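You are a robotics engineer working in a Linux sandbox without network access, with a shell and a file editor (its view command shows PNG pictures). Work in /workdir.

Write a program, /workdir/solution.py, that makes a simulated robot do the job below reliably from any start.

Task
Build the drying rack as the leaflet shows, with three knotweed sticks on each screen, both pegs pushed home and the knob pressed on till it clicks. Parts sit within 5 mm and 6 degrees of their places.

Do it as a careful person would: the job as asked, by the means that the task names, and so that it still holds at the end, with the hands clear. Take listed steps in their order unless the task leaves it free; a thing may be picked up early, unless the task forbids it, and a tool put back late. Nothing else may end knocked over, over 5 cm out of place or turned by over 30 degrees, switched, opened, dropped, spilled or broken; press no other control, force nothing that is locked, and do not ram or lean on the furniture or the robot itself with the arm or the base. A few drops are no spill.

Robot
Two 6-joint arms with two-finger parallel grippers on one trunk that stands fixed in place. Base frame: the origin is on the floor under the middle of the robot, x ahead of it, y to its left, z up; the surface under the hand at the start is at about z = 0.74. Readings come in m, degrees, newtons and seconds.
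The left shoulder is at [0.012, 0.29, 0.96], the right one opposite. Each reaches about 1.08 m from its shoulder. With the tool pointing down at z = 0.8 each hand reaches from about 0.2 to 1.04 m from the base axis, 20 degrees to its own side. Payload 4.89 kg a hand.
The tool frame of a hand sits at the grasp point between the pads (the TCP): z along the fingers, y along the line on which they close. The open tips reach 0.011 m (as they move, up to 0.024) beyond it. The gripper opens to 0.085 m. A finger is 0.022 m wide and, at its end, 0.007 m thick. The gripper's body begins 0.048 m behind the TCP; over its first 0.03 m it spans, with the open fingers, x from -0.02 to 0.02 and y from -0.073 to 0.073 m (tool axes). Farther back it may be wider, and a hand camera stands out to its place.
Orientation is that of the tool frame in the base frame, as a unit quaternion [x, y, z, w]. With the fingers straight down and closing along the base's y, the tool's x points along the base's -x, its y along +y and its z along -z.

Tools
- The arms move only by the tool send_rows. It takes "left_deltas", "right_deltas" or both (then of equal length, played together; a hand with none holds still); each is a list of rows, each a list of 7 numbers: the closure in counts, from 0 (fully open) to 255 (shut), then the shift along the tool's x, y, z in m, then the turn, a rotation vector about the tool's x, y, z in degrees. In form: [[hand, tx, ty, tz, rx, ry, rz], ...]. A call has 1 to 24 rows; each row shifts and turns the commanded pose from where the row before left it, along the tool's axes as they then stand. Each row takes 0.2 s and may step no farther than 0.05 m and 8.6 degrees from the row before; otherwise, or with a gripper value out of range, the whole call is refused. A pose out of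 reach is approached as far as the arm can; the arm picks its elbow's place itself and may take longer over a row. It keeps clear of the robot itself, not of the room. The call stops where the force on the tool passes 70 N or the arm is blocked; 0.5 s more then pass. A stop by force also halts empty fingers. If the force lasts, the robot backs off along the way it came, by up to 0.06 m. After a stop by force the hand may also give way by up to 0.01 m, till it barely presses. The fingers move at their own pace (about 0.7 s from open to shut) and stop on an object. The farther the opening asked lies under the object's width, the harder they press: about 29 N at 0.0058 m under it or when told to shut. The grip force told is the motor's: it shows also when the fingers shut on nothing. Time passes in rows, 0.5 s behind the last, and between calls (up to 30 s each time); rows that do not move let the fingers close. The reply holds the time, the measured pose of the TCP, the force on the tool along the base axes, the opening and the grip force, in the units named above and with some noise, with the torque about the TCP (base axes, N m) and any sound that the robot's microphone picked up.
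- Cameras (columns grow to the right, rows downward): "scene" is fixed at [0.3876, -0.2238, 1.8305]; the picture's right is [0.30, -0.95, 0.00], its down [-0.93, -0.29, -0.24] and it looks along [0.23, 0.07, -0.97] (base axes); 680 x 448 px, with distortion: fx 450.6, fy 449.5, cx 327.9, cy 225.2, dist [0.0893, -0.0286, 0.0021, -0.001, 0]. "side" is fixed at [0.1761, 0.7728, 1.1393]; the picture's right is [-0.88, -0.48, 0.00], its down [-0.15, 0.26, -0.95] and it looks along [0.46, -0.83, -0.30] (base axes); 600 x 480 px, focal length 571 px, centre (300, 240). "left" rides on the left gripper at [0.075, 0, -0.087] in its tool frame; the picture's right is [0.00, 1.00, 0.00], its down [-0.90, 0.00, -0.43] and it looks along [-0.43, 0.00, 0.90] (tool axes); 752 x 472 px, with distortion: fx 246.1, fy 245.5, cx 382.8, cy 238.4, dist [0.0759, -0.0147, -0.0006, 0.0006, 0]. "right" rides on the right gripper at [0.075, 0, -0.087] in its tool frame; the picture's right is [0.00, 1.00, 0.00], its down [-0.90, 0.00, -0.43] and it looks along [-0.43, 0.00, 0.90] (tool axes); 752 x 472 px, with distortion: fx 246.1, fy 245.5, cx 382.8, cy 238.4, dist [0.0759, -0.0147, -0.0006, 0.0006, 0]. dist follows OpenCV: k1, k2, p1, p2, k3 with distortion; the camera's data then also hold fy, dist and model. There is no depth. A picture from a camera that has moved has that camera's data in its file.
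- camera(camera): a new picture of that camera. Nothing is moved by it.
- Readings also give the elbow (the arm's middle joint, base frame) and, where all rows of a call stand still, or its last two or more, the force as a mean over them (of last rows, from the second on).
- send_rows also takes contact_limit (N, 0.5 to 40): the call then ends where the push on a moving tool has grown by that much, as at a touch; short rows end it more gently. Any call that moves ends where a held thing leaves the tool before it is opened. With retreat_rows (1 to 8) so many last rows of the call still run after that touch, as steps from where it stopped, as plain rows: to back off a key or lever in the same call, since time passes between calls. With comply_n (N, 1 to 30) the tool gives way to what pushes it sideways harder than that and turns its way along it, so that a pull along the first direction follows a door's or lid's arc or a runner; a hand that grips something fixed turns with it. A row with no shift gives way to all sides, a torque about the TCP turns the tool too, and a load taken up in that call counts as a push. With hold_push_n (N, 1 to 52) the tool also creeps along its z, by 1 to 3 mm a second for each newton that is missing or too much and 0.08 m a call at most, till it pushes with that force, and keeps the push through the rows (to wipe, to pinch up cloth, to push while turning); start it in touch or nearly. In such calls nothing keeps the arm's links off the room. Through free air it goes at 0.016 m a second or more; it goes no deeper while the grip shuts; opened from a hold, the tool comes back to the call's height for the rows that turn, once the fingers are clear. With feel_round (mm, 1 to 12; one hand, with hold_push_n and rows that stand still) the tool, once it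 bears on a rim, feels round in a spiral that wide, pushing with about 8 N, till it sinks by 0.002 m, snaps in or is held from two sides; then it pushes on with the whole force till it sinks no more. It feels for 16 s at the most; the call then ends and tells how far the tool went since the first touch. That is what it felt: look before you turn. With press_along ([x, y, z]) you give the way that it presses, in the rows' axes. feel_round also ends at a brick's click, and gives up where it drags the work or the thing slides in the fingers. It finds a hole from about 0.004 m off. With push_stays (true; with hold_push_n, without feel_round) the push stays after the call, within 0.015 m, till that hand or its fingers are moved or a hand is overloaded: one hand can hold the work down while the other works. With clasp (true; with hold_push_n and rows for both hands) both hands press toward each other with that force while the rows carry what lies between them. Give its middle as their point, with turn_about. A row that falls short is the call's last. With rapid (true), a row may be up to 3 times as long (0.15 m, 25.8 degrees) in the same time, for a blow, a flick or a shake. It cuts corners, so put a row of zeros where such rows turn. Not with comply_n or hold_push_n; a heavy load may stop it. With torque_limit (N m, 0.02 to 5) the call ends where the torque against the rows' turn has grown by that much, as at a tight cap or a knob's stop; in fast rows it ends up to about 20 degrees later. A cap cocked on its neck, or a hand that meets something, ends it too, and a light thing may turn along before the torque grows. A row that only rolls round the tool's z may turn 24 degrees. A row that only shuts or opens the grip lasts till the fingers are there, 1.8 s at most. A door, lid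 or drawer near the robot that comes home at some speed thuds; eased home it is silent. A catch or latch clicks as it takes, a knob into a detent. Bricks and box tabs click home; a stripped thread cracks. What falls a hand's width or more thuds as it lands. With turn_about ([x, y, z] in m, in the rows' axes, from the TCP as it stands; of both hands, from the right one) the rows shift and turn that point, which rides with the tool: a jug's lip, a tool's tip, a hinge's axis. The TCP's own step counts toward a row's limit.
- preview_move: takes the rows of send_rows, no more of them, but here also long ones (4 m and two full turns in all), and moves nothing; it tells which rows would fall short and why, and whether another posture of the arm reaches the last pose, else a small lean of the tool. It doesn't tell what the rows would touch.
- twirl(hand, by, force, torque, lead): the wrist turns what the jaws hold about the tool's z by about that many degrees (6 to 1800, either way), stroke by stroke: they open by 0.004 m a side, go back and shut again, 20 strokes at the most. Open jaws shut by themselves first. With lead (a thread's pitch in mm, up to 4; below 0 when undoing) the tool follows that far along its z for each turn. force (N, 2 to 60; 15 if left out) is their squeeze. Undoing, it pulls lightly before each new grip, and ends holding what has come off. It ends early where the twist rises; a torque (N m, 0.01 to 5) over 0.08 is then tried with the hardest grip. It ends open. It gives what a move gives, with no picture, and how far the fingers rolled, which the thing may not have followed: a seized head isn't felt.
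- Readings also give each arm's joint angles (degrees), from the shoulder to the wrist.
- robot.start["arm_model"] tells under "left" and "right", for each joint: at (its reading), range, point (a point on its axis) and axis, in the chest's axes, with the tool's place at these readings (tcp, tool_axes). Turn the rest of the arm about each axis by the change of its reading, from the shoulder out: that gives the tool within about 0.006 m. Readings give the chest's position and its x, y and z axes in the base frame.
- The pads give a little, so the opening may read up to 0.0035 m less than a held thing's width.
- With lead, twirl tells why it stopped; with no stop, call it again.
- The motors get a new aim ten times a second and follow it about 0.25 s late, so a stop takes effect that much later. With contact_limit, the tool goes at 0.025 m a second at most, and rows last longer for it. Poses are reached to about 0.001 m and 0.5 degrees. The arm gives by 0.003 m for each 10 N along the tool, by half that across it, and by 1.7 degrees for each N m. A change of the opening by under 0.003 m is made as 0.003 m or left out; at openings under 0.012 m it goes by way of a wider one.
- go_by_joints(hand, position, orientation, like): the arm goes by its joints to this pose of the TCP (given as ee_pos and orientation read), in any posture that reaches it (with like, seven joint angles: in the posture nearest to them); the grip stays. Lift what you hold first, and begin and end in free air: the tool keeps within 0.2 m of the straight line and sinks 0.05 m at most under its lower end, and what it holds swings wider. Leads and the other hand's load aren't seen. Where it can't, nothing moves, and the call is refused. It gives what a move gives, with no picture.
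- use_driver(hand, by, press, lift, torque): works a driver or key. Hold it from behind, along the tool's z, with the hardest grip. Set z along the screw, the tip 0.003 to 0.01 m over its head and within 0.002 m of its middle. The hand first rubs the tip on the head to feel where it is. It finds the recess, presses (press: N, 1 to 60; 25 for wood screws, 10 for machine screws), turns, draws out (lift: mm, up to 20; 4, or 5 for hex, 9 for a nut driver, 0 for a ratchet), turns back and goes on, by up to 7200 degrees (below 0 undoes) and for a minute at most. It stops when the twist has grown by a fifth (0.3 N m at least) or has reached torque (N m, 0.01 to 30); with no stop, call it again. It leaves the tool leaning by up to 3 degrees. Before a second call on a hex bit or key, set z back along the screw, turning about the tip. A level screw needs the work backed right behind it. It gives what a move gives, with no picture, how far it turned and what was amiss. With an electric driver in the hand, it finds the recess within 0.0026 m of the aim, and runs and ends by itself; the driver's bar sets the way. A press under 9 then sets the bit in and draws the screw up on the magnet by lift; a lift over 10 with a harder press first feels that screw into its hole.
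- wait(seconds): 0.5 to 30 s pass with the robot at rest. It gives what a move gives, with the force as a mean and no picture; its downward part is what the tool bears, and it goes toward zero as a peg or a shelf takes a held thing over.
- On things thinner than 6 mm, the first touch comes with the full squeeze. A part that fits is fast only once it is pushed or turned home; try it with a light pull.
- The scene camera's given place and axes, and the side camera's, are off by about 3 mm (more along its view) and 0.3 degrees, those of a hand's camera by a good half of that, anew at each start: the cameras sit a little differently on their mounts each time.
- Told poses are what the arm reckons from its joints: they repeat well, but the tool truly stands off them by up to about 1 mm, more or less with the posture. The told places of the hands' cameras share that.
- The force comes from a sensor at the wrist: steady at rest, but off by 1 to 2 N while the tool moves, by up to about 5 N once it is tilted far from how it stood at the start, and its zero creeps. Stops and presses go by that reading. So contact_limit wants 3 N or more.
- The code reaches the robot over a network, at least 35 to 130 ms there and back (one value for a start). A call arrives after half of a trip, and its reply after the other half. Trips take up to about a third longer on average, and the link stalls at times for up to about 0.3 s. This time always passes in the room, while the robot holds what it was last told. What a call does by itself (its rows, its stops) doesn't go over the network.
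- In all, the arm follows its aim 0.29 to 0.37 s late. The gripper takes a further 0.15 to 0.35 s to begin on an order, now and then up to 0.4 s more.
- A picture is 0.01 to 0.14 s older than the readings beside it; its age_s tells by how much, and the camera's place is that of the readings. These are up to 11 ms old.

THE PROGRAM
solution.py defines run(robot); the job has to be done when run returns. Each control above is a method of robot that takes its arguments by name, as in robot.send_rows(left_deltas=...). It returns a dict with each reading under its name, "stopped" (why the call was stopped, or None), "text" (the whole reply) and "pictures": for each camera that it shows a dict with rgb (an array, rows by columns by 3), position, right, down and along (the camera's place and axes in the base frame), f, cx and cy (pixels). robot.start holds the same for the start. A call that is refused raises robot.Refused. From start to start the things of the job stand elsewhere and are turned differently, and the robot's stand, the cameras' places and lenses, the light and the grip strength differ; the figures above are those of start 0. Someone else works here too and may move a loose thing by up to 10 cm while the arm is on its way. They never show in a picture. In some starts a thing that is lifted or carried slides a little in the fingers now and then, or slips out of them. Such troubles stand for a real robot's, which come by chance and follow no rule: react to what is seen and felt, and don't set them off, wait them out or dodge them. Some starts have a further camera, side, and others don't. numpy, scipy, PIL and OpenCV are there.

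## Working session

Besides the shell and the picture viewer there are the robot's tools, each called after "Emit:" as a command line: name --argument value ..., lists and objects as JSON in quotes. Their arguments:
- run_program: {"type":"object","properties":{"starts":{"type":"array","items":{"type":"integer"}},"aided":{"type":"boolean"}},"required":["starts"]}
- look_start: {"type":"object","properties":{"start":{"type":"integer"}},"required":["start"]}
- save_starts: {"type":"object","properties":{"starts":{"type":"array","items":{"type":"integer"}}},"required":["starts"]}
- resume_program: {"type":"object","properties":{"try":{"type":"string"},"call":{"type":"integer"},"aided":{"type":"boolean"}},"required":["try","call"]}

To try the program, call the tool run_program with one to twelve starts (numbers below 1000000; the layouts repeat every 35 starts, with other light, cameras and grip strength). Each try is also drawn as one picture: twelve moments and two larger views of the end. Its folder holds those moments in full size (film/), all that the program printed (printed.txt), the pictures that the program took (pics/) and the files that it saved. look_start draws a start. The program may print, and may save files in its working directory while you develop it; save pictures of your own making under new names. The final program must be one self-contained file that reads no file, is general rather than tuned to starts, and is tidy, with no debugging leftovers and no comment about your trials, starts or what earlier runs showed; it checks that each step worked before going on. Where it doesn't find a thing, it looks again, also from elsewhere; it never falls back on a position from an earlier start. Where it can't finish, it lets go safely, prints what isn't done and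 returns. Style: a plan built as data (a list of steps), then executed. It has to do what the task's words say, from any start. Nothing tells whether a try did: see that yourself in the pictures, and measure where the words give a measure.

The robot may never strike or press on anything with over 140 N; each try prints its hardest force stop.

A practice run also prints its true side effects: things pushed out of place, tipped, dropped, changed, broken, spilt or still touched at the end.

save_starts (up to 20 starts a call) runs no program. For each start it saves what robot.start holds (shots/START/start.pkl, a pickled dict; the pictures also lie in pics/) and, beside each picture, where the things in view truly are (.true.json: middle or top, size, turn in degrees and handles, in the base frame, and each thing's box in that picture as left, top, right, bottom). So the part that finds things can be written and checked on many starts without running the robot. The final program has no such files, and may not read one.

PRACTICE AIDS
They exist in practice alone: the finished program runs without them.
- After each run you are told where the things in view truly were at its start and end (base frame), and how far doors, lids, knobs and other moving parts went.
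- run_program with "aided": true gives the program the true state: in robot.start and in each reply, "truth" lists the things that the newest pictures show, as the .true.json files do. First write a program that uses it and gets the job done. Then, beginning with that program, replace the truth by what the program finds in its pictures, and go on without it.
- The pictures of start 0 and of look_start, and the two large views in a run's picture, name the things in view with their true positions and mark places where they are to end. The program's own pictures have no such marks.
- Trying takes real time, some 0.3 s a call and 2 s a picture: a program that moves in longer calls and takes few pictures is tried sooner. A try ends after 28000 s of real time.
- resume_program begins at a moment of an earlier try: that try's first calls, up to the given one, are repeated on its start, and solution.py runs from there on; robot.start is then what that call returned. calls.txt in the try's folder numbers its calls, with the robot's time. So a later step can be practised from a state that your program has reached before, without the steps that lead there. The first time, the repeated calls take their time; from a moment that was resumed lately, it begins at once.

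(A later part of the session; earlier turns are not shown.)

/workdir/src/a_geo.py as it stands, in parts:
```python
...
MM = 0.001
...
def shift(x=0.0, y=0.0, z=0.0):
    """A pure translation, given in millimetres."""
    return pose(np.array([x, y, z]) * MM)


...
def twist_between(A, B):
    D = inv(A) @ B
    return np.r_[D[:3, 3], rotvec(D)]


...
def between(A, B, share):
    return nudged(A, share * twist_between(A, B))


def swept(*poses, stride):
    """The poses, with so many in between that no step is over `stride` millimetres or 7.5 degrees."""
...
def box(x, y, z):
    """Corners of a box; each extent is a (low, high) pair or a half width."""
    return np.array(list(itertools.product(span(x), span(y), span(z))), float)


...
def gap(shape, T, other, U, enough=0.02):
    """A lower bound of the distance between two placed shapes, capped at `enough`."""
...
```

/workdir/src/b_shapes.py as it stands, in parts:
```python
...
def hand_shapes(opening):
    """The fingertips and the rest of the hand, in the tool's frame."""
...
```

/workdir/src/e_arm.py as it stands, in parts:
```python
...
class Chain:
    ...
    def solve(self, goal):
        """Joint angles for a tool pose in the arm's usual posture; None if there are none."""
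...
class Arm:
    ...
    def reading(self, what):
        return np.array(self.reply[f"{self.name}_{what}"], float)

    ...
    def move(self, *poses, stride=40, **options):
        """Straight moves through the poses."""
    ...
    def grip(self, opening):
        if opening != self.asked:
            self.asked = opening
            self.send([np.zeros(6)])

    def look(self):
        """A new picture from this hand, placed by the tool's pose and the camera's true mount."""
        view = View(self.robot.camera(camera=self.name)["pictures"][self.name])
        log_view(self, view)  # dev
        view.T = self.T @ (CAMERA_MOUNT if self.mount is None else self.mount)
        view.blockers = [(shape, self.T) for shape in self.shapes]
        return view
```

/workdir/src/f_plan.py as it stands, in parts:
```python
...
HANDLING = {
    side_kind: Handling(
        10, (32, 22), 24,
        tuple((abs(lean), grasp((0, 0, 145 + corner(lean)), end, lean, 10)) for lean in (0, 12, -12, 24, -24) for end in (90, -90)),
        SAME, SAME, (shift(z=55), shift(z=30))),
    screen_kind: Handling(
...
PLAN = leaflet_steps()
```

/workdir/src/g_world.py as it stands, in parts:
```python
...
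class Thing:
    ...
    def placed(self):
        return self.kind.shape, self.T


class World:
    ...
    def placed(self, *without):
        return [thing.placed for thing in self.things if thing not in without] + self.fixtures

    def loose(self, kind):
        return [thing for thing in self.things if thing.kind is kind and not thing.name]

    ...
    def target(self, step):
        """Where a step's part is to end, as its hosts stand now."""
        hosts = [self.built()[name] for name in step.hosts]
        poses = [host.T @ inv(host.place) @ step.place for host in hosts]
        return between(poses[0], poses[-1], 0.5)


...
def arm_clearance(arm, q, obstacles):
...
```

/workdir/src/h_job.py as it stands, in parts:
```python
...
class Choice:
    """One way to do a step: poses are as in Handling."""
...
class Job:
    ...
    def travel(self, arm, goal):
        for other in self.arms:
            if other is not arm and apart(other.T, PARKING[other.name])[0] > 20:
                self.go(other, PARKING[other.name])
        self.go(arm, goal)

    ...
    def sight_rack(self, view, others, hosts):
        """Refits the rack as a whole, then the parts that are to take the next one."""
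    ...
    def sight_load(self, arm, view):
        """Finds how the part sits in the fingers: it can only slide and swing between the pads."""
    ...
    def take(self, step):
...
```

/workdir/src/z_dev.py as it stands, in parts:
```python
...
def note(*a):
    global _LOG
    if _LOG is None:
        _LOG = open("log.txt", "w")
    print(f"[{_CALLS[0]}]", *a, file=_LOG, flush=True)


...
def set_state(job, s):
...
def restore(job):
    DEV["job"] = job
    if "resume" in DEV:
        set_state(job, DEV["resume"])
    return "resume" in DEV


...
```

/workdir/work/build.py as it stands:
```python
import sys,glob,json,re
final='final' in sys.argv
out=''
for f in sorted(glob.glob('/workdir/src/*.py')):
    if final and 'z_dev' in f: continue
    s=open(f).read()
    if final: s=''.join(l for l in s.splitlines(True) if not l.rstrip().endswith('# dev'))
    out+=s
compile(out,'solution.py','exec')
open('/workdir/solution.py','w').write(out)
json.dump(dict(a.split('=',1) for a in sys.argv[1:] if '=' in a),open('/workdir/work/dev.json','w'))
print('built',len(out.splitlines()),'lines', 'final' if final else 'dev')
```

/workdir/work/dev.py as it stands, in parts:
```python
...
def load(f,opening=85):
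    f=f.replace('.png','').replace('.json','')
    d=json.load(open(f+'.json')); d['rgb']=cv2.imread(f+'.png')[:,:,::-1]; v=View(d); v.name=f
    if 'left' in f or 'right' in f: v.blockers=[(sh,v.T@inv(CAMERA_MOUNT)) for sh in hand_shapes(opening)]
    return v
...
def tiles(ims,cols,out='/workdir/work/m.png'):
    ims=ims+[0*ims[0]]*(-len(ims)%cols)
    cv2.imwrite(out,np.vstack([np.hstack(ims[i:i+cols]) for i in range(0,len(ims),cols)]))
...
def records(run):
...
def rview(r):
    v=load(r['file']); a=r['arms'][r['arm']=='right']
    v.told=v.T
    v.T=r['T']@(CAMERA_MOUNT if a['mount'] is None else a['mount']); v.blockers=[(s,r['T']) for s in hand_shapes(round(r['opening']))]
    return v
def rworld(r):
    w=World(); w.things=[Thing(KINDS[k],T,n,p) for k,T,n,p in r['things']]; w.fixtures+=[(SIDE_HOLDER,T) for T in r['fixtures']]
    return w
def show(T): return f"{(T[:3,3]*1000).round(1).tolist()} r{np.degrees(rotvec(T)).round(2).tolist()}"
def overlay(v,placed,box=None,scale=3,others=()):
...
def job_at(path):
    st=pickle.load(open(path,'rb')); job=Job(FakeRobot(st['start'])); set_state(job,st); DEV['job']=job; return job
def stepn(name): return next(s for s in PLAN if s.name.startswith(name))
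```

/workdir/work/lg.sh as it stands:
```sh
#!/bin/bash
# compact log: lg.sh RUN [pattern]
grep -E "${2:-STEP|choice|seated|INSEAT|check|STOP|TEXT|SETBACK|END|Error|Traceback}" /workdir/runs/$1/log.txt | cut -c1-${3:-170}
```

```bash
cd /workdir && cat > work/t2.py <<'E'
exec(open('/workdir/work/dev.py').read())
job=job_at('runs/016_start0/state_269.pkl')
def why(arm,poses,opening,obst):
    tips,body=hand_shapes(round(opening)); out=[]
    names={id(t.T):t.name or t.kind.name for t in job.world.things}
    for s,U in obst:
        a=min((gap(tips,T,s,U),k) for k,T in enumerate(poses)); b=min((gap(body,T,s,U),k) for k,T in enumerate(poses))
        if a[0]<.002: out.append(('tips',names.get(id(U)),round(a[0]*1000,1),a[1]))
        if b[0]<.005: out.append(('body',names.get(id(U)),round(b[0]*1000,1),b[1]))
    return out, ['ik' if arm.chain.solve(T) is None else round(arm_clearance(arm,arm.chain.solve(T),obst)*1000) for T in (poses[0],poses[-1])]
if __name__=='__main__':
  for name in ('second peg','knob'):
    step=stepn(name); H=HANDLING[step.kind]
    for arm in job.arms:
      for g in range(3):
        way=job.way(step,H.seats[0],inv(H.grasps[g][1]))
        print(name,arm.name,g,'seat',why(arm,swept(*way,stride=25),H.release,job.world.placed()))
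        for t in job.world.loose(step.kind):
            T=t.T@H.grasps[g][1]
            print('     pick',show(t.T),why(arm,[T,T@shift(z=-50)],H.openings[-1],job.world.placed(t)))
E
python work/t2.py
```

```text
second peg left 0 seat ([], ['ik', 'ik'])
     pick [858.0, 264.3, 743.8] r[3.08, -1.37, -66.49] ([], [104, 116])
     pick [583.8, 312.4, 753.7] r[-0.09, -2.0, 118.59] ([('tips', 'knob holder', -3.0, 0)], [144, 136])
second peg left 1 seat ([('tips', 'second side', 2.0, 3)], ['ik', 260])
     pick [858.0, 264.3, 743.8] r[3.08, -1.37, -66.49] ([('tips', None, 1.6, 0)], [74, 101])
     pick [583.8, 312.4, 753.7] r[-0.09, -2.0, 118.59] ([('tips', 'knob holder', -2.9, 0)], [170, 177])
second peg left 2 seat ([], ['ik', 'ik'])
     pick [858.0, 264.3, 743.8] r[3.08, -1.37, -66.49] ([], [145, 172])
     pick [583.8, 312.4, 753.7] r[-0.09, -2.0, 118.59] ([('tips', 'knob holder', -3.1, 0)], [91, 72])
second peg right 0 seat ([], [272, 263])
     pick [858.0, 264.3, 743.8] r[3.08, -1.37, -66.49] ([], ['ik', 'ik'])
     pick [583.8, 312.4, 753.7] r[-0.09, -2.0, 118.59] ([('tips', 'knob holder', -3.0, 0)], [46, 73])
second peg right 1 seat ([('tips', 'second side', 2.0, 3)], [270, 260])
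     pick [858.0, 264.3, 743.8] r[3.08, -1.37, -66.49] ([('tips', None, 1.6, 0)], ['ik', 'ik'])
     pick [583.8, 312.4, 753.7] r[-0.09, -2.0, 118.59] ([('tips', 'knob holder', -2.9, 0)], [53, 90])
second peg right 2 seat ([], [269, 260])
     pick [858.0, 264.3, 743.8] r[3.08, -1.37, -66.49] ([], ['ik', 'ik'])
     pick [583.8, 312.4, 753.7] r[-0.09, -2.0, 118.59] ([('tips', 'knob holder', -3.1, 0)], [23, 48])
knob left 0 seat ([], ['ik', 'ik'])
     pick [833.4, 111.5, 754.6] r[-72.42, 72.79, 63.75] ([('tips', 'leaflet', -2.2, 0), ('tips', 'mat', -4.2, 0), ('body', 'mat', 3.5, 0), ('tips', None, -50.0, 1), ('body', None, -50.0, 1)], ['ik', 'ik'])
knob left 1 seat ([], ['ik', 'ik'])
     pick [833.4, 111.5, 754.6] r[-72.42, 72.79, 63.75] ([('tips', 'leaflet', -2.2, 0), ('tips', 'mat', -3.9, 0), ('body', 'mat', -3.0, 0), ('body', 'peg', 4.6, 0), ('tips', None, -47.1, 1), ('body', None, -50.0, 0)], [-96, 'ik'])
knob left 2 seat ([], ['ik', 'ik'])
     pick [833.4, 111.5, 754.6] r[-72.42, 72.79, 63.75] ([('tips', 'leaflet', -2.2, 0), ('tips', 'mat', -4.1, 0), ('tips', None, -49.9, 1), ('body', None, -50.0, 1)], ['ik', 'ik'])
knob right 0 seat ([], ['ik', 'ik'])
     pick [833.4, 111.5, 754.6] r[-72.42, 72.79, 63.75] ([('tips', 'leaflet', -2.2, 0), ('tips', 'mat', -4.2, 0), ('body', 'mat', 3.5, 0), ('tips', None, -50.0, 1), ('body', None, -50.0, 1)], ['ik', 'ik'])
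knob right 1 seat ([], ['ik', 'ik'])
     pick [833.4, 111.5, 754.6] r[-72.42, 72.79, 63.75] ([('tips', 'leaflet', -2.2, 0), ('tips', 'mat', -3.9, 0), ('body', 'mat', -3.0, 0), ('body', 'peg', 4.6, 0), ('tips', None, -47.1, 1), ('body', None, -50.0, 0)], ['ik', 'ik'])
knob right 2 seat ([], ['ik', 'ik'])
     pick [833.4, 111.5, 754.6] r[-72.42, 72.79, 63.75] ([('tips', 'leaflet', -2.2, 0), ('tips', 'mat', -4.1, 0), ('tips', None, -49.9, 1), ('body', None, -50.0, 1)], ['ik', 'ik'])
```

View /workdir/runs/016_start0/film.png

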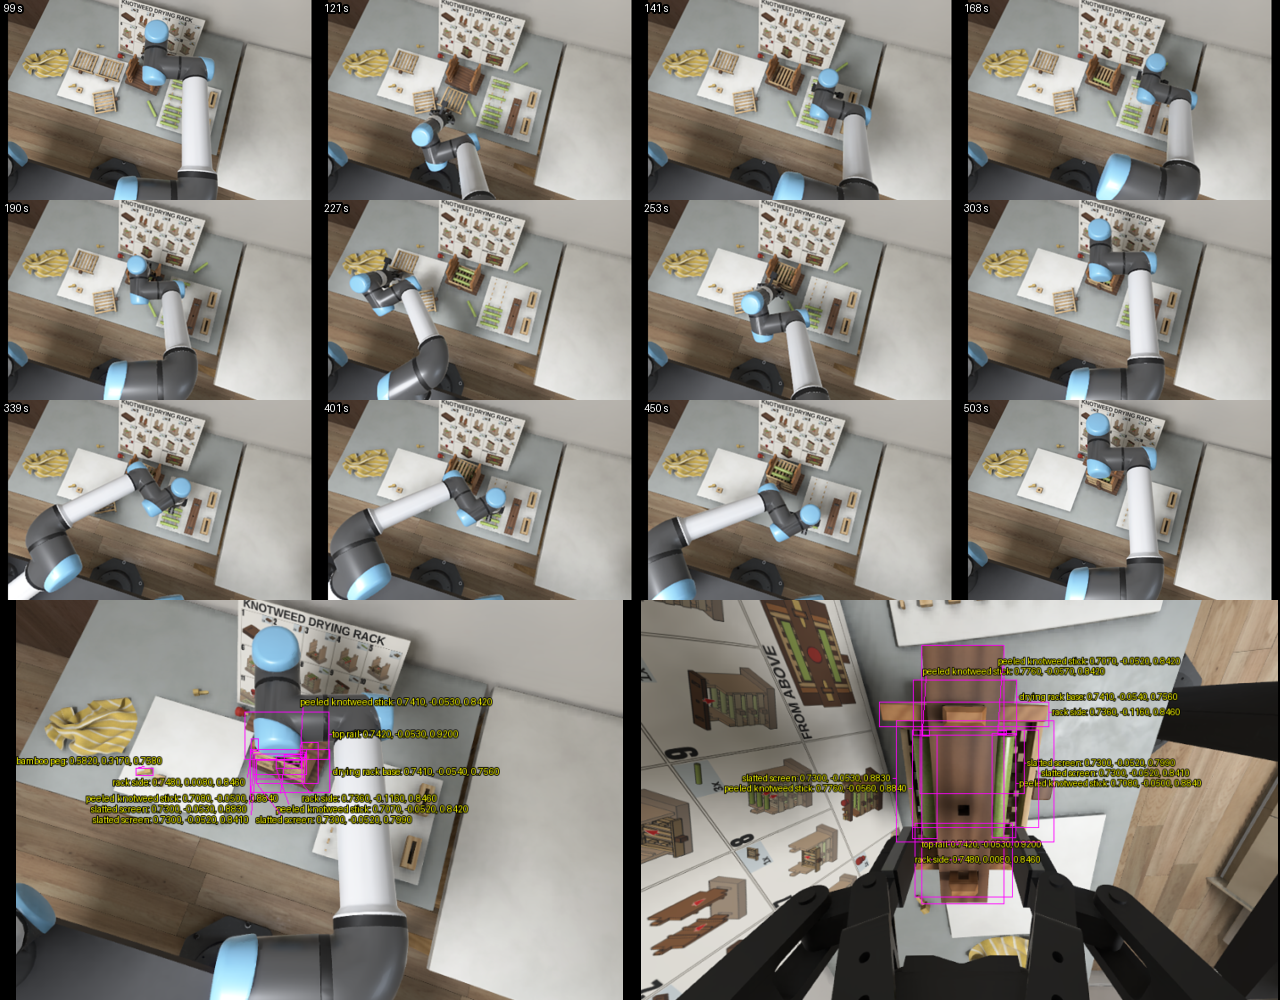

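```bash
cd /workdir && cat > work/x1.py <<'E'
job = Job(robot); restore(job)
step = next(s for s in PLAN if s.name == "first peg")
choice = job.take(step)
arm, thing = choice.arm, choice.thing
def observe():
    view = arm.look(); job.sight_load(arm, view); job.sight_rack(view, [thing], step.hosts)
job.travel(arm, job.way(step, choice.seat, arm.in_hand)[0]); observe()
arm.move(job.way(step, choice.seat, arm.in_hand)[1]); observe()
way = job.way(step, choice.seat, arm.in_hand)
arm.move(way[1])
f0 = arm.reading("force")
for k in range(1, 17):
    arm.move(*[between(way[1], way[2], k / 15)] * 3)
    f = arm.reading("force") - f0
    note("PUSH", (job.world.target(step)[:3, :3].T @ (arm.T[:3, 3] - way[2][:3, 3]) / MM).round(1), (job.world.target(step)[:3, :3].T @ f).round(1))
    if np.linalg.norm(f) > 7: break
observe()
note("INSEAT", step.name, (twist_between(job.world.target(step), thing.T) * 1000).round(1))
E
python work/build.py state=/workdir/runs/016_start0/state_269.pkl script=/workdir/work/x1.py
```

```text
built 1456 lines dev
```

Emit:
resume_program --try "016_start0" --call 269

```text
start 0: the program ran to its end; ended at 545 s after 27 calls; force stops 0; side effects: dr peg1 is still touched; picture: runs/017_start0/film.png
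truly, at the start (base frame, m): drying rack base middle [0.741, -0.054, 0.756], turned -96.0 degrees; rack side middle [0.585, -0.444, 0.848], turned -90.0 degrees; rack side middle [0.735, -0.436, 0.848], turned 90.0 degrees; top rail middle [0.619, -0.366, 0.755], turned 179.0 degrees; peeled knotweed stick middle [0.535, -0.255, 0.757], turned -90.0 degrees; peeled knotweed stick middle [0.566, -0.255, 0.757], turned -90.0 degrees; peeled knotweed stick middle [0.597, -0.255, 0.757], turned -90.0 degrees; peeled knotweed stick middle [0.628, -0.255, 0.757], turned -90.0 degrees; peeled knotweed stick middle [0.905, -0.336, 0.748], turned -36.0 degrees; peeled knotweed stick middle [0.69, -0.255, 0.757], turned -90.0 degrees; peeled knotweed stick middle [0.592, -0.142, 0.748], turned 43.0 degrees; peeled knotweed stick middle [0.752, -0.255, 0.757], turned -90.0 degrees; peeled knotweed stick middle [0.783, -0.255, 0.757], turned -90.0 degrees; slatted screen middle [0.556, 0.111, 0.76], turned 28.0 degrees; slatted screen middle [0.73, 0.15, 0.76], turned -90.0 degrees; slatted screen middle [0.73, 0.303, 0.76], turned -90.0 degrees
truly, at the end (base frame, m): drying rack base middle [0.741, -0.054, 0.756], turned -96.0 degrees; rack side middle [0.747, 0.003, 0.846], turned -96.0 degrees; rack side middle [0.735, -0.12, 0.847], turned 84.0 degrees; top rail middle [0.74, -0.063, 0.924], turned -96.0 degrees; peeled knotweed stick middle [0.775, -0.062, 0.884], turned -95.0 degrees; peeled knotweed stick middle [0.742, -0.058, 0.884], turned -96.0 degrees; peeled knotweed stick middle [0.707, -0.056, 0.884], turned -95.0 degrees; peeled knotweed stick middle [0.776, -0.06, 0.842], turned -96.0 degrees; peeled knotweed stick middle [0.742, -0.057, 0.842],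 turned -96.0 degrees; peeled knotweed stick middle [0.708, -0.051, 0.8], turned -96.0 degrees; peeled knotweed stick middle [0.707, -0.056, 0.842], turned 85.0 degrees; peeled knotweed stick middle [0.742, -0.055, 0.8], turned -96.0 degrees; slatted screen middle [0.729, -0.059, 0.883], turned -96.0 degrees; slatted screen middle [0.73, -0.054, 0.799], turned -96.0 degrees; slatted screen middle [0.73, -0.056, 0.841], turned -96.0 degrees; bamboo peg middle [0.582, 0.317, 0.758], turned 118.0 degrees
```

```bash
cd /workdir && work/lg.sh 017_start0 "PUSH|sight|load|rack|INSEAT|STOP|TEXT|END|Error|pic" 210
```

```text
[274]   pic l told-tool [0.68, -0.75, -1.04] 0.31
[274] sight peg e0.67 c0.87 n127 at [858.1, 265.5, 744.6] h-67.1 d[0.2, 1.3, 0.8] r[-1.0, 1.5, -0.6]
[280]   pic l told-tool [0.65, -0.39, -0.53] 0.23
[280] load ['e0.43 c0.46 n64 at [752.6, 62.4, 941.7] h-95.1 d[-0.2, 0.1, 0.4] r[-0.6, 0.1, -0.1]', 'e0.34 c0.43 n52 at [752.6, 61.2, 944.2] h-95.0 d[-0.2, -1.1, 2.9] r[7.3, -0.6, -0.1]']
[280] rack e0.51 c0.00 n254 at [734.4, -120.7, 770.8] h84.2 d[-0.8, -0.8, -0.4] r[0.1, -0.1, -0.4]
[280] sight first side e0.51 c0.96 n141 at [747.9, 11.5, 771.3] h-95.5 d[0.1, -0.1, 0.1] r[0.1, -0.1, -0.1]
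[282]   pic l told-tool [0.94, -0.51, -0.76] 0.42
[282] load ['e0.45 c0.49 n64 at [751.3, 44.9, 930.6] h-95.5 d[-0.1, -0.7, -0.3] r[-0.1, 0.0, -0.0]', 'e0.39 c0.45 n54 at [751.0, 40.9, 930.7] h-95.4 d[-0.5, -4.7, -0.2] r[7.2, -0.7, 0.0]']
[282] rack e0.45 c0.00 n264 at [734.6, -120.7, 769.9] h84.3 d[0.2, 0.0, -0.9] r[0.1, 0.1, 0.1]
[282] sight first side e0.44 c0.95 n155 at [747.8, 11.0, 770.4] h-95.4 d[-0.0, -0.5, -0.1] r[0.1, 0.0, -0.0]
[284] PUSH [-28.5   0.6   0.8] [-0.4 -0.4  1.5]
[285] PUSH [-26.1   0.4   0.5] [-1.4  0.6  1.8]
[286] PUSH [-25.3   0.5  -0. ] [-2.4  1.3  2.9]
[287] PUSH [-23.7   0.4   0.3] [-4.1  1.9  2.1]
[288] PUSH [-19.8  -0.5   0.2] [-3.7  1.   3.8]
[289] PUSH [-17.3  -0.2   0.1] [-3.4  0.2  3.9]
[290] PUSH [-16.5   0.2   0.2] [-3.5  0.1  4.1]
[291] PUSH [-14.2   0.1   0.3] [-3.9  0.6  4. ]
[292] PUSH [-11.8  -0.    0.3] [-3.9 -0.5  3.6]
[293] PUSH [-9.5 -0.1  0.5] [-4.   0.   4.5]
[294] PUSH [-8.1 -0.3  0.5] [-4.2  0.5  4.1]
[295] PUSH [-6.   0.1  0.6] [-5.  -1.2  6.7]
[296]   pic l told-tool [0.44, -0.53, -0.48] 0.29
[296] load ['e0.43 c0.36 n33 at [749.4, 20.0, 929.1] h-95.4 d[-0.1, -1.0, 0.0] r[-1.0, 0.1, -0.0]', 'e0.50 c0.35 n33 at [749.3, 19.7, 929.6] h-95.4 d[-0.1, -1.3, 0.6] r[-5.2, 0.5, 0.0]']
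[296] rack e0.30 c0.00 n349 at [733.9, -120.8, 769.2] h84.0 d[-0.8, -0.2, -0.7] r[-0.0, -0.1, -0.3]
[296] sight first side e0.30 c0.89 n163 at [747.5, 10.5, 769.5] h-95.7 d[-0.1, -0.3, -0.2] r[-0.0, -0.1, -0.1]
[296] INSEAT first peg [ -5.2   0.7   2.7  -0.3 -86.6   5.5]
[296] END cpu 2 real 495
```

```bash
cd /workdir && cat > work/t3.py <<'E'
exec(open('/workdir/work/dev.py').read())
A=records(sys.argv[1]); box=eval(sys.argv[2]); sc=500/(box[2]-box[0])
ims=[]
for c in sys.argv[3:]:
    raw=c.endswith('r'); r=A[int(c.rstrip('r'))]; v=rview(r); w=rworld(r)
    im=overlay(v,[] if raw else [t.placed for t in w.things if t.name],box,sc); cv2.putText(im,c,(3,20),0,0.7,(0,0,255),2); ims.append(im)
tiles(ims,min(3,len(ims)))
E
python work/t3.py 017_start0 "(296,170,456,380)" 280r 282r 296r
```

```text
Traceback (most recent call last):
  File "/workdir/work/t3.py", line 5, in <module>
    raw=c.endswith('r'); r=A[int(c.rstrip('r'))]; v=rview(r); w=rworld(r)
                                                    ~~~~~^^^
  File "<string>", line 52, in rview
  File "<string>", line 7, in load
  File "/workdir/src/b_shapes.py", line 88, in hand_shapes
    backing = box(11, (inner + 6.5, inner + 12.5), (tip - 40, tip - 6))
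TypeError: 'tuple' object is not callable
```

View /workdir/work/m.png

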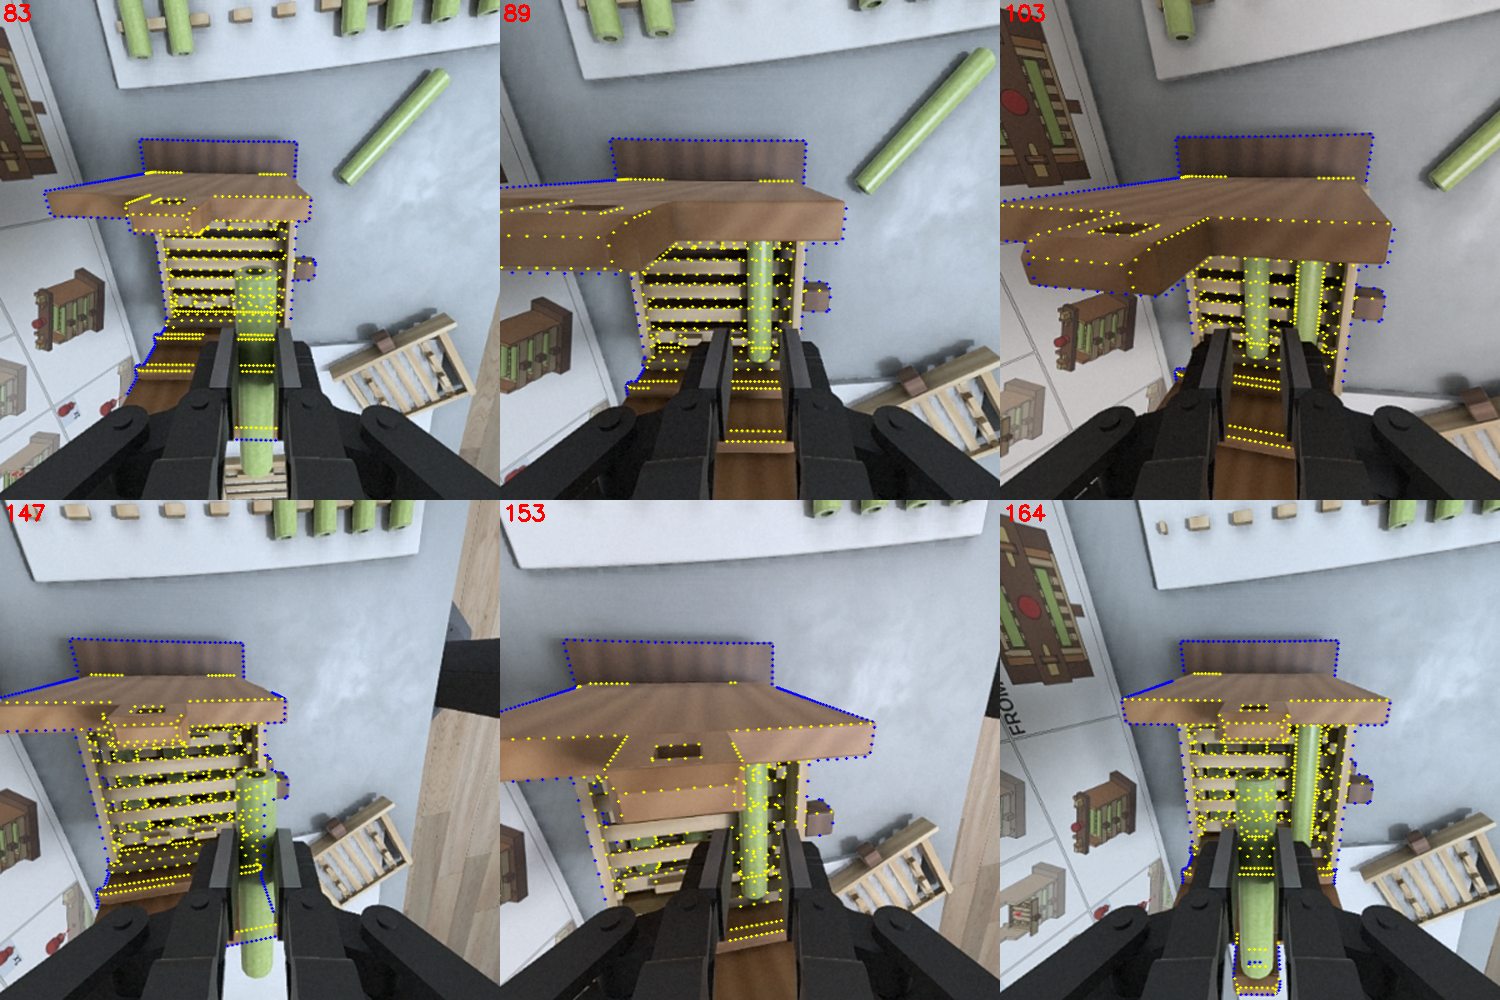

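```bash
cd /workdir && sed -i 's/box=eval/bx=eval/; s/(box\[2\]-box\[0\])/(bx[2]-bx[0])/; s/,box,sc)/,bx,sc)/' work/t3.py && python work/t3.py 017_start0 "(296,170,456,380)" 280r 282r 296r
```

```text
(no output)
```

View /workdir/work/m.png

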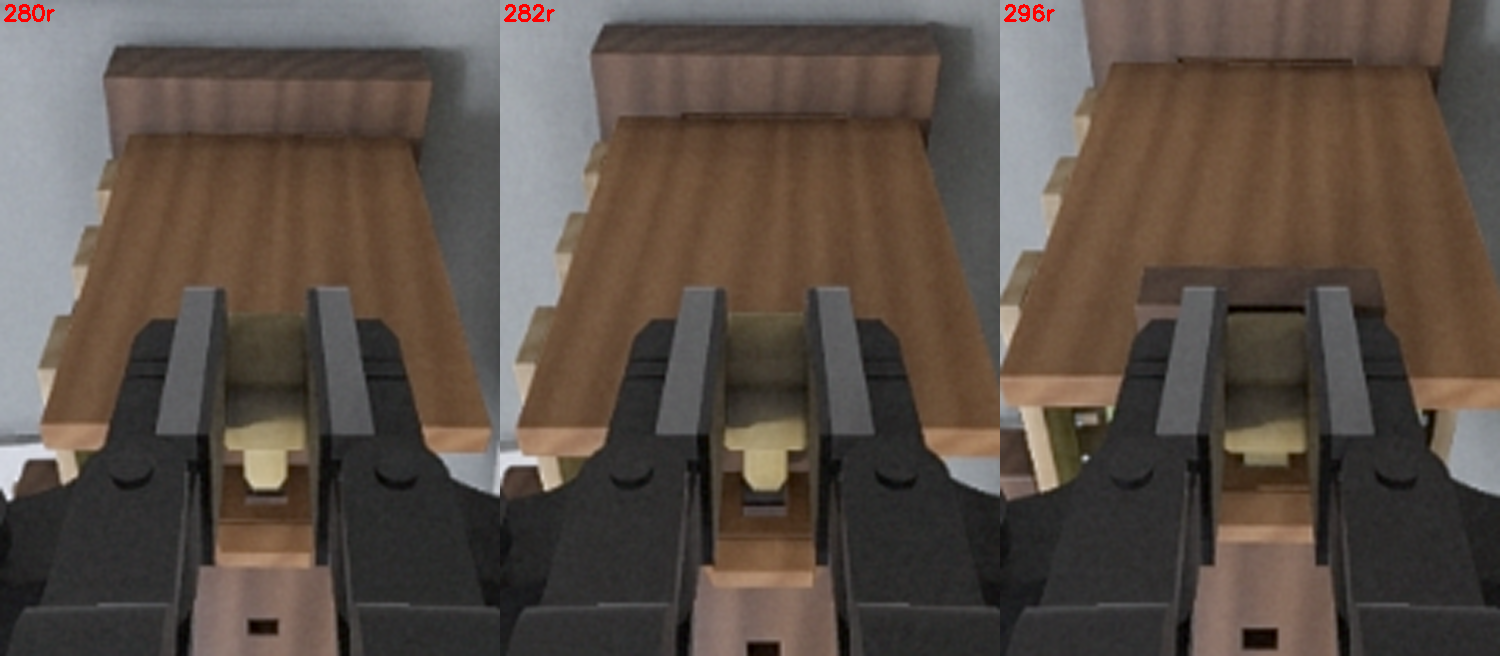

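```bash
cd /workdir
cat > work/x1.py <<'E'
job = Job(robot); restore(job)
step = next(s for s in PLAN if s.name == "first peg")
arm = job.arms[0]; job.arms[1].reply = robot.start
thing = job.world.things[[i for i, t in enumerate(job.world.things) if t.kind is peg_kind][0]]
r = [x for x in [pickle.load(f) for f in [open('/workdir/runs/017_start0/views.pkl','rb')] for _ in range(3)]][-1]
set_state(job, r); thing = arm.load
def tr(tag):
    t = robot.camera(camera="scene").get("truth")
    t = t["things"] if isinstance(t, dict) else t
    note("TRUTH", tag, [(x["name"][:8], x["centre"], x.get("tilt")) for x in t if any(k in x["name"] for k in ("rail", "side", "peg"))])
choice = Choice(thing, arm, None, None, None, shift(z=0.7 + 1.6))
way = job.way(step, choice.seat, arm.in_hand)
arm.move(shift(z=3) @ way[1])
arm.move(*[way[1]] * 4)
f0 = arm.reading("force"); tr("before")
for k in range(1, 18):
    arm.move(*[between(way[1], way[2], k / 15)] * 4)
    f = arm.reading("force") - f0
    note("PUSH", (job.world.target(step)[:3, :3].T @ (arm.T[:3, 3] - way[2][:3, 3]) / MM).round(1), (job.world.target(step)[:3, :3].T @ f).round(1))
    if k % 4 == 0: tr(k)
    if np.linalg.norm(f) > 7: break
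arm.look(); tr("end")
arm.grip(22); arm.move(arm.T @ shift(z=-40)); arm.look(); tr("released")
E
python work/build.py state=/workdir/runs/016_start0/state_269.pkl script=/workdir/work/x1.py
```

```text
built 1456 lines dev
```

Emit:
resume_program --try "017_start0" --call 282 --aided true

```text
start 0: the program ran to its end; ended at 559 s after 30 calls; force stops 0; side effects: none; picture: runs/018_start0/film.png
truly, at the start (base frame, m): drying rack base middle [0.741, -0.054, 0.756], turned -96.0 degrees; rack side middle [0.585, -0.444, 0.848], turned -90.0 degrees; rack side middle [0.735, -0.436, 0.848], turned 90.0 degrees; top rail middle [0.619, -0.366, 0.755], turned 179.0 degrees; peeled knotweed stick middle [0.535, -0.255, 0.757], turned -90.0 degrees; peeled knotweed stick middle [0.566, -0.255, 0.757], turned -90.0 degrees; peeled knotweed stick middle [0.597, -0.255, 0.757], turned -90.0 degrees; peeled knotweed stick middle [0.628, -0.255, 0.757], turned -90.0 degrees; peeled knotweed stick middle [0.905, -0.336, 0.748], turned -36.0 degrees; peeled knotweed stick middle [0.69, -0.255, 0.757], turned -90.0 degrees; peeled knotweed stick middle [0.592, -0.142, 0.748], turned 43.0 degrees; peeled knotweed stick middle [0.752, -0.255, 0.757], turned -90.0 degrees; peeled knotweed stick middle [0.783, -0.255, 0.757], turned -90.0 degrees; slatted screen middle [0.556, 0.111, 0.76], turned 28.0 degrees; slatted screen middle [0.73, 0.15, 0.76], turned -90.0 degrees; slatted screen middle [0.73, 0.303, 0.76], turned -90.0 degrees
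truly, at the end (base frame, m): drying rack base middle [0.741, -0.054, 0.756], turned -96.0 degrees; rack side middle [0.747, 0.007, 0.846], turned -95.0 degrees; rack side middle [0.736, -0.116, 0.846], turned 84.0 degrees; top rail middle [0.741, -0.055, 0.92], turned -95.0 degrees; peeled knotweed stick middle [0.775, -0.055, 0.884], turned -95.0 degrees; peeled knotweed stick middle [0.742, -0.052, 0.884], turned -95.0 degrees; peeled knotweed stick middle [0.708, -0.049, 0.884], turned -95.0 degrees; peeled knotweed stick middle [0.742, -0.053, 0.842], turned -95.0 degrees; peeled knotweed stick middle [0.708, -0.05, 0.8], turned -96.0 degrees; peeled knotweed stick middle [0.707, -0.052, 0.842], turned 85.0 degrees; peeled knotweed stick middle [0.742, -0.053, 0.8], turned -95.0 degrees; slatted screen middle [0.73, -0.053, 0.883], turned -95.0 degrees; slatted screen middle [0.73, -0.052, 0.799], turned -95.0 degrees; slatted screen middle [0.73, -0.052, 0.841], turned -95.0 degrees; bamboo peg middle [0.582, 0.317, 0.758], turned 118.0 degrees; bamboo peg middle [0.748, 0.012, 0.935], turned -96.0 degrees
```

```bash
cd /workdir && work/lg.sh 018_start0 "PUSH|TRUTH|STOP|TEXT|END|Error|pic" 260
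```

```text
[272] TRUTH before [('rack sid', [0.748, 0.008, 0.846], 0), ('rack sid', [0.736, -0.115, 0.846], 0), ('top rail', [0.742, -0.054, 0.92], 0), ('bamboo p', [0.582, 0.317, 0.758], 0)]
[273] PUSH [-27.7   0.2  -0.2] [-0.2 -0.4  0.3]
[274] PUSH [-25.3  -0.2  -0.1] [-0.2 -0.2  0.3]
[275] PUSH [-24.6   0.2  -0. ] [-0.1  0.3  0.4]
[276] PUSH [-22.1   0.1  -0.2] [-0.3  0.3  0.5]
[277] TRUTH 4 [('rack sid', [0.748, 0.008, 0.846], 0), ('rack sid', [0.736, -0.115, 0.846], 0), ('top rail', [0.742, -0.054, 0.92], 0), ('bamboo p', [0.582, 0.317, 0.758], 0)]
[278] PUSH [-20.   -0.1  -0.1] [-0.2 -0.3  0.4]
[279] PUSH [-17.7  -0.2  -0.2] [-0.3  0.3  0.2]
[280] PUSH [-15.4  -0.2   0.6] [ 0.2  0.  -0.2]
[281] PUSH [-13.8   0.4   0.1] [-0.4  0.2  0.2]
[282] TRUTH 8 [('rack sid', [0.748, 0.008, 0.846], 0), ('rack sid', [0.736, -0.115, 0.846], 0), ('top rail', [0.742, -0.054, 0.92], 0), ('bamboo p', [0.582, 0.317, 0.758], 0)]
[283] PUSH [-12.1   0.3   0.3] [-0.2  0.1 -0. ]
[284] PUSH [-9.8  0.   0. ] [0.1 0.1 0.4]
[285] PUSH [-8.3 -0.2  0.1] [0.2 0.1 0.1]
[286] PUSH [-6.2 -0.4  0. ] [-0.2  0.1  0.1]
[287] TRUTH 12 [('rack sid', [0.748, 0.008, 0.846], 0), ('rack sid', [0.736, -0.115, 0.846], 0), ('top rail', [0.742, -0.054, 0.92], 0), ('bamboo p', [0.582, 0.317, 0.758], 0)]
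[288] PUSH [-4.  -0.4 -0.1] [-0.2  0.3 -0.1]
[289] PUSH [-2.1  0.3  0. ] [ 0.  -0.1  0.1]
[290] PUSH [0.1 0.2 0.2] [-0.5  0.2  0.3]
[291] PUSH [ 2.6  0.1 -0.1] [-0.4  0.1  0.1]
[292] TRUTH 16 [('rack sid', [0.747, 0.005, 0.846], 2), ('rack sid', [0.735, -0.118, 0.847], 2), ('top rail', [0.741, -0.059, 0.92], 0), ('bamboo p', [0.582, 0.317, 0.758], 0)]
[293] PUSH [3.9 0.1 0.3] [-0.9 -0.2 -0.2]
[294]   pic l told-tool [0.59, -0.7, -0.52] 0.26
[295] TRUTH end [('rack sid', [0.747, 0.004, 0.846], 2), ('rack sid', [0.735, -0.119, 0.847], 2), ('top rail', [0.741, -0.06, 0.92], 0), ('bamboo p', [0.582, 0.317, 0.758], 0)]
[298]   pic l told-tool [0.67, -0.84, 0.12] 0.2
[299] TRUTH released [('rack sid', [0.747, 0.007, 0.846], 1), ('rack sid', [0.736, -0.116, 0.846], 0), ('top rail', [0.741, -0.055, 0.92], 0), ('bamboo p', [0.582, 0.317, 0.758], 0)]
[299] END cpu 1 real 138
```

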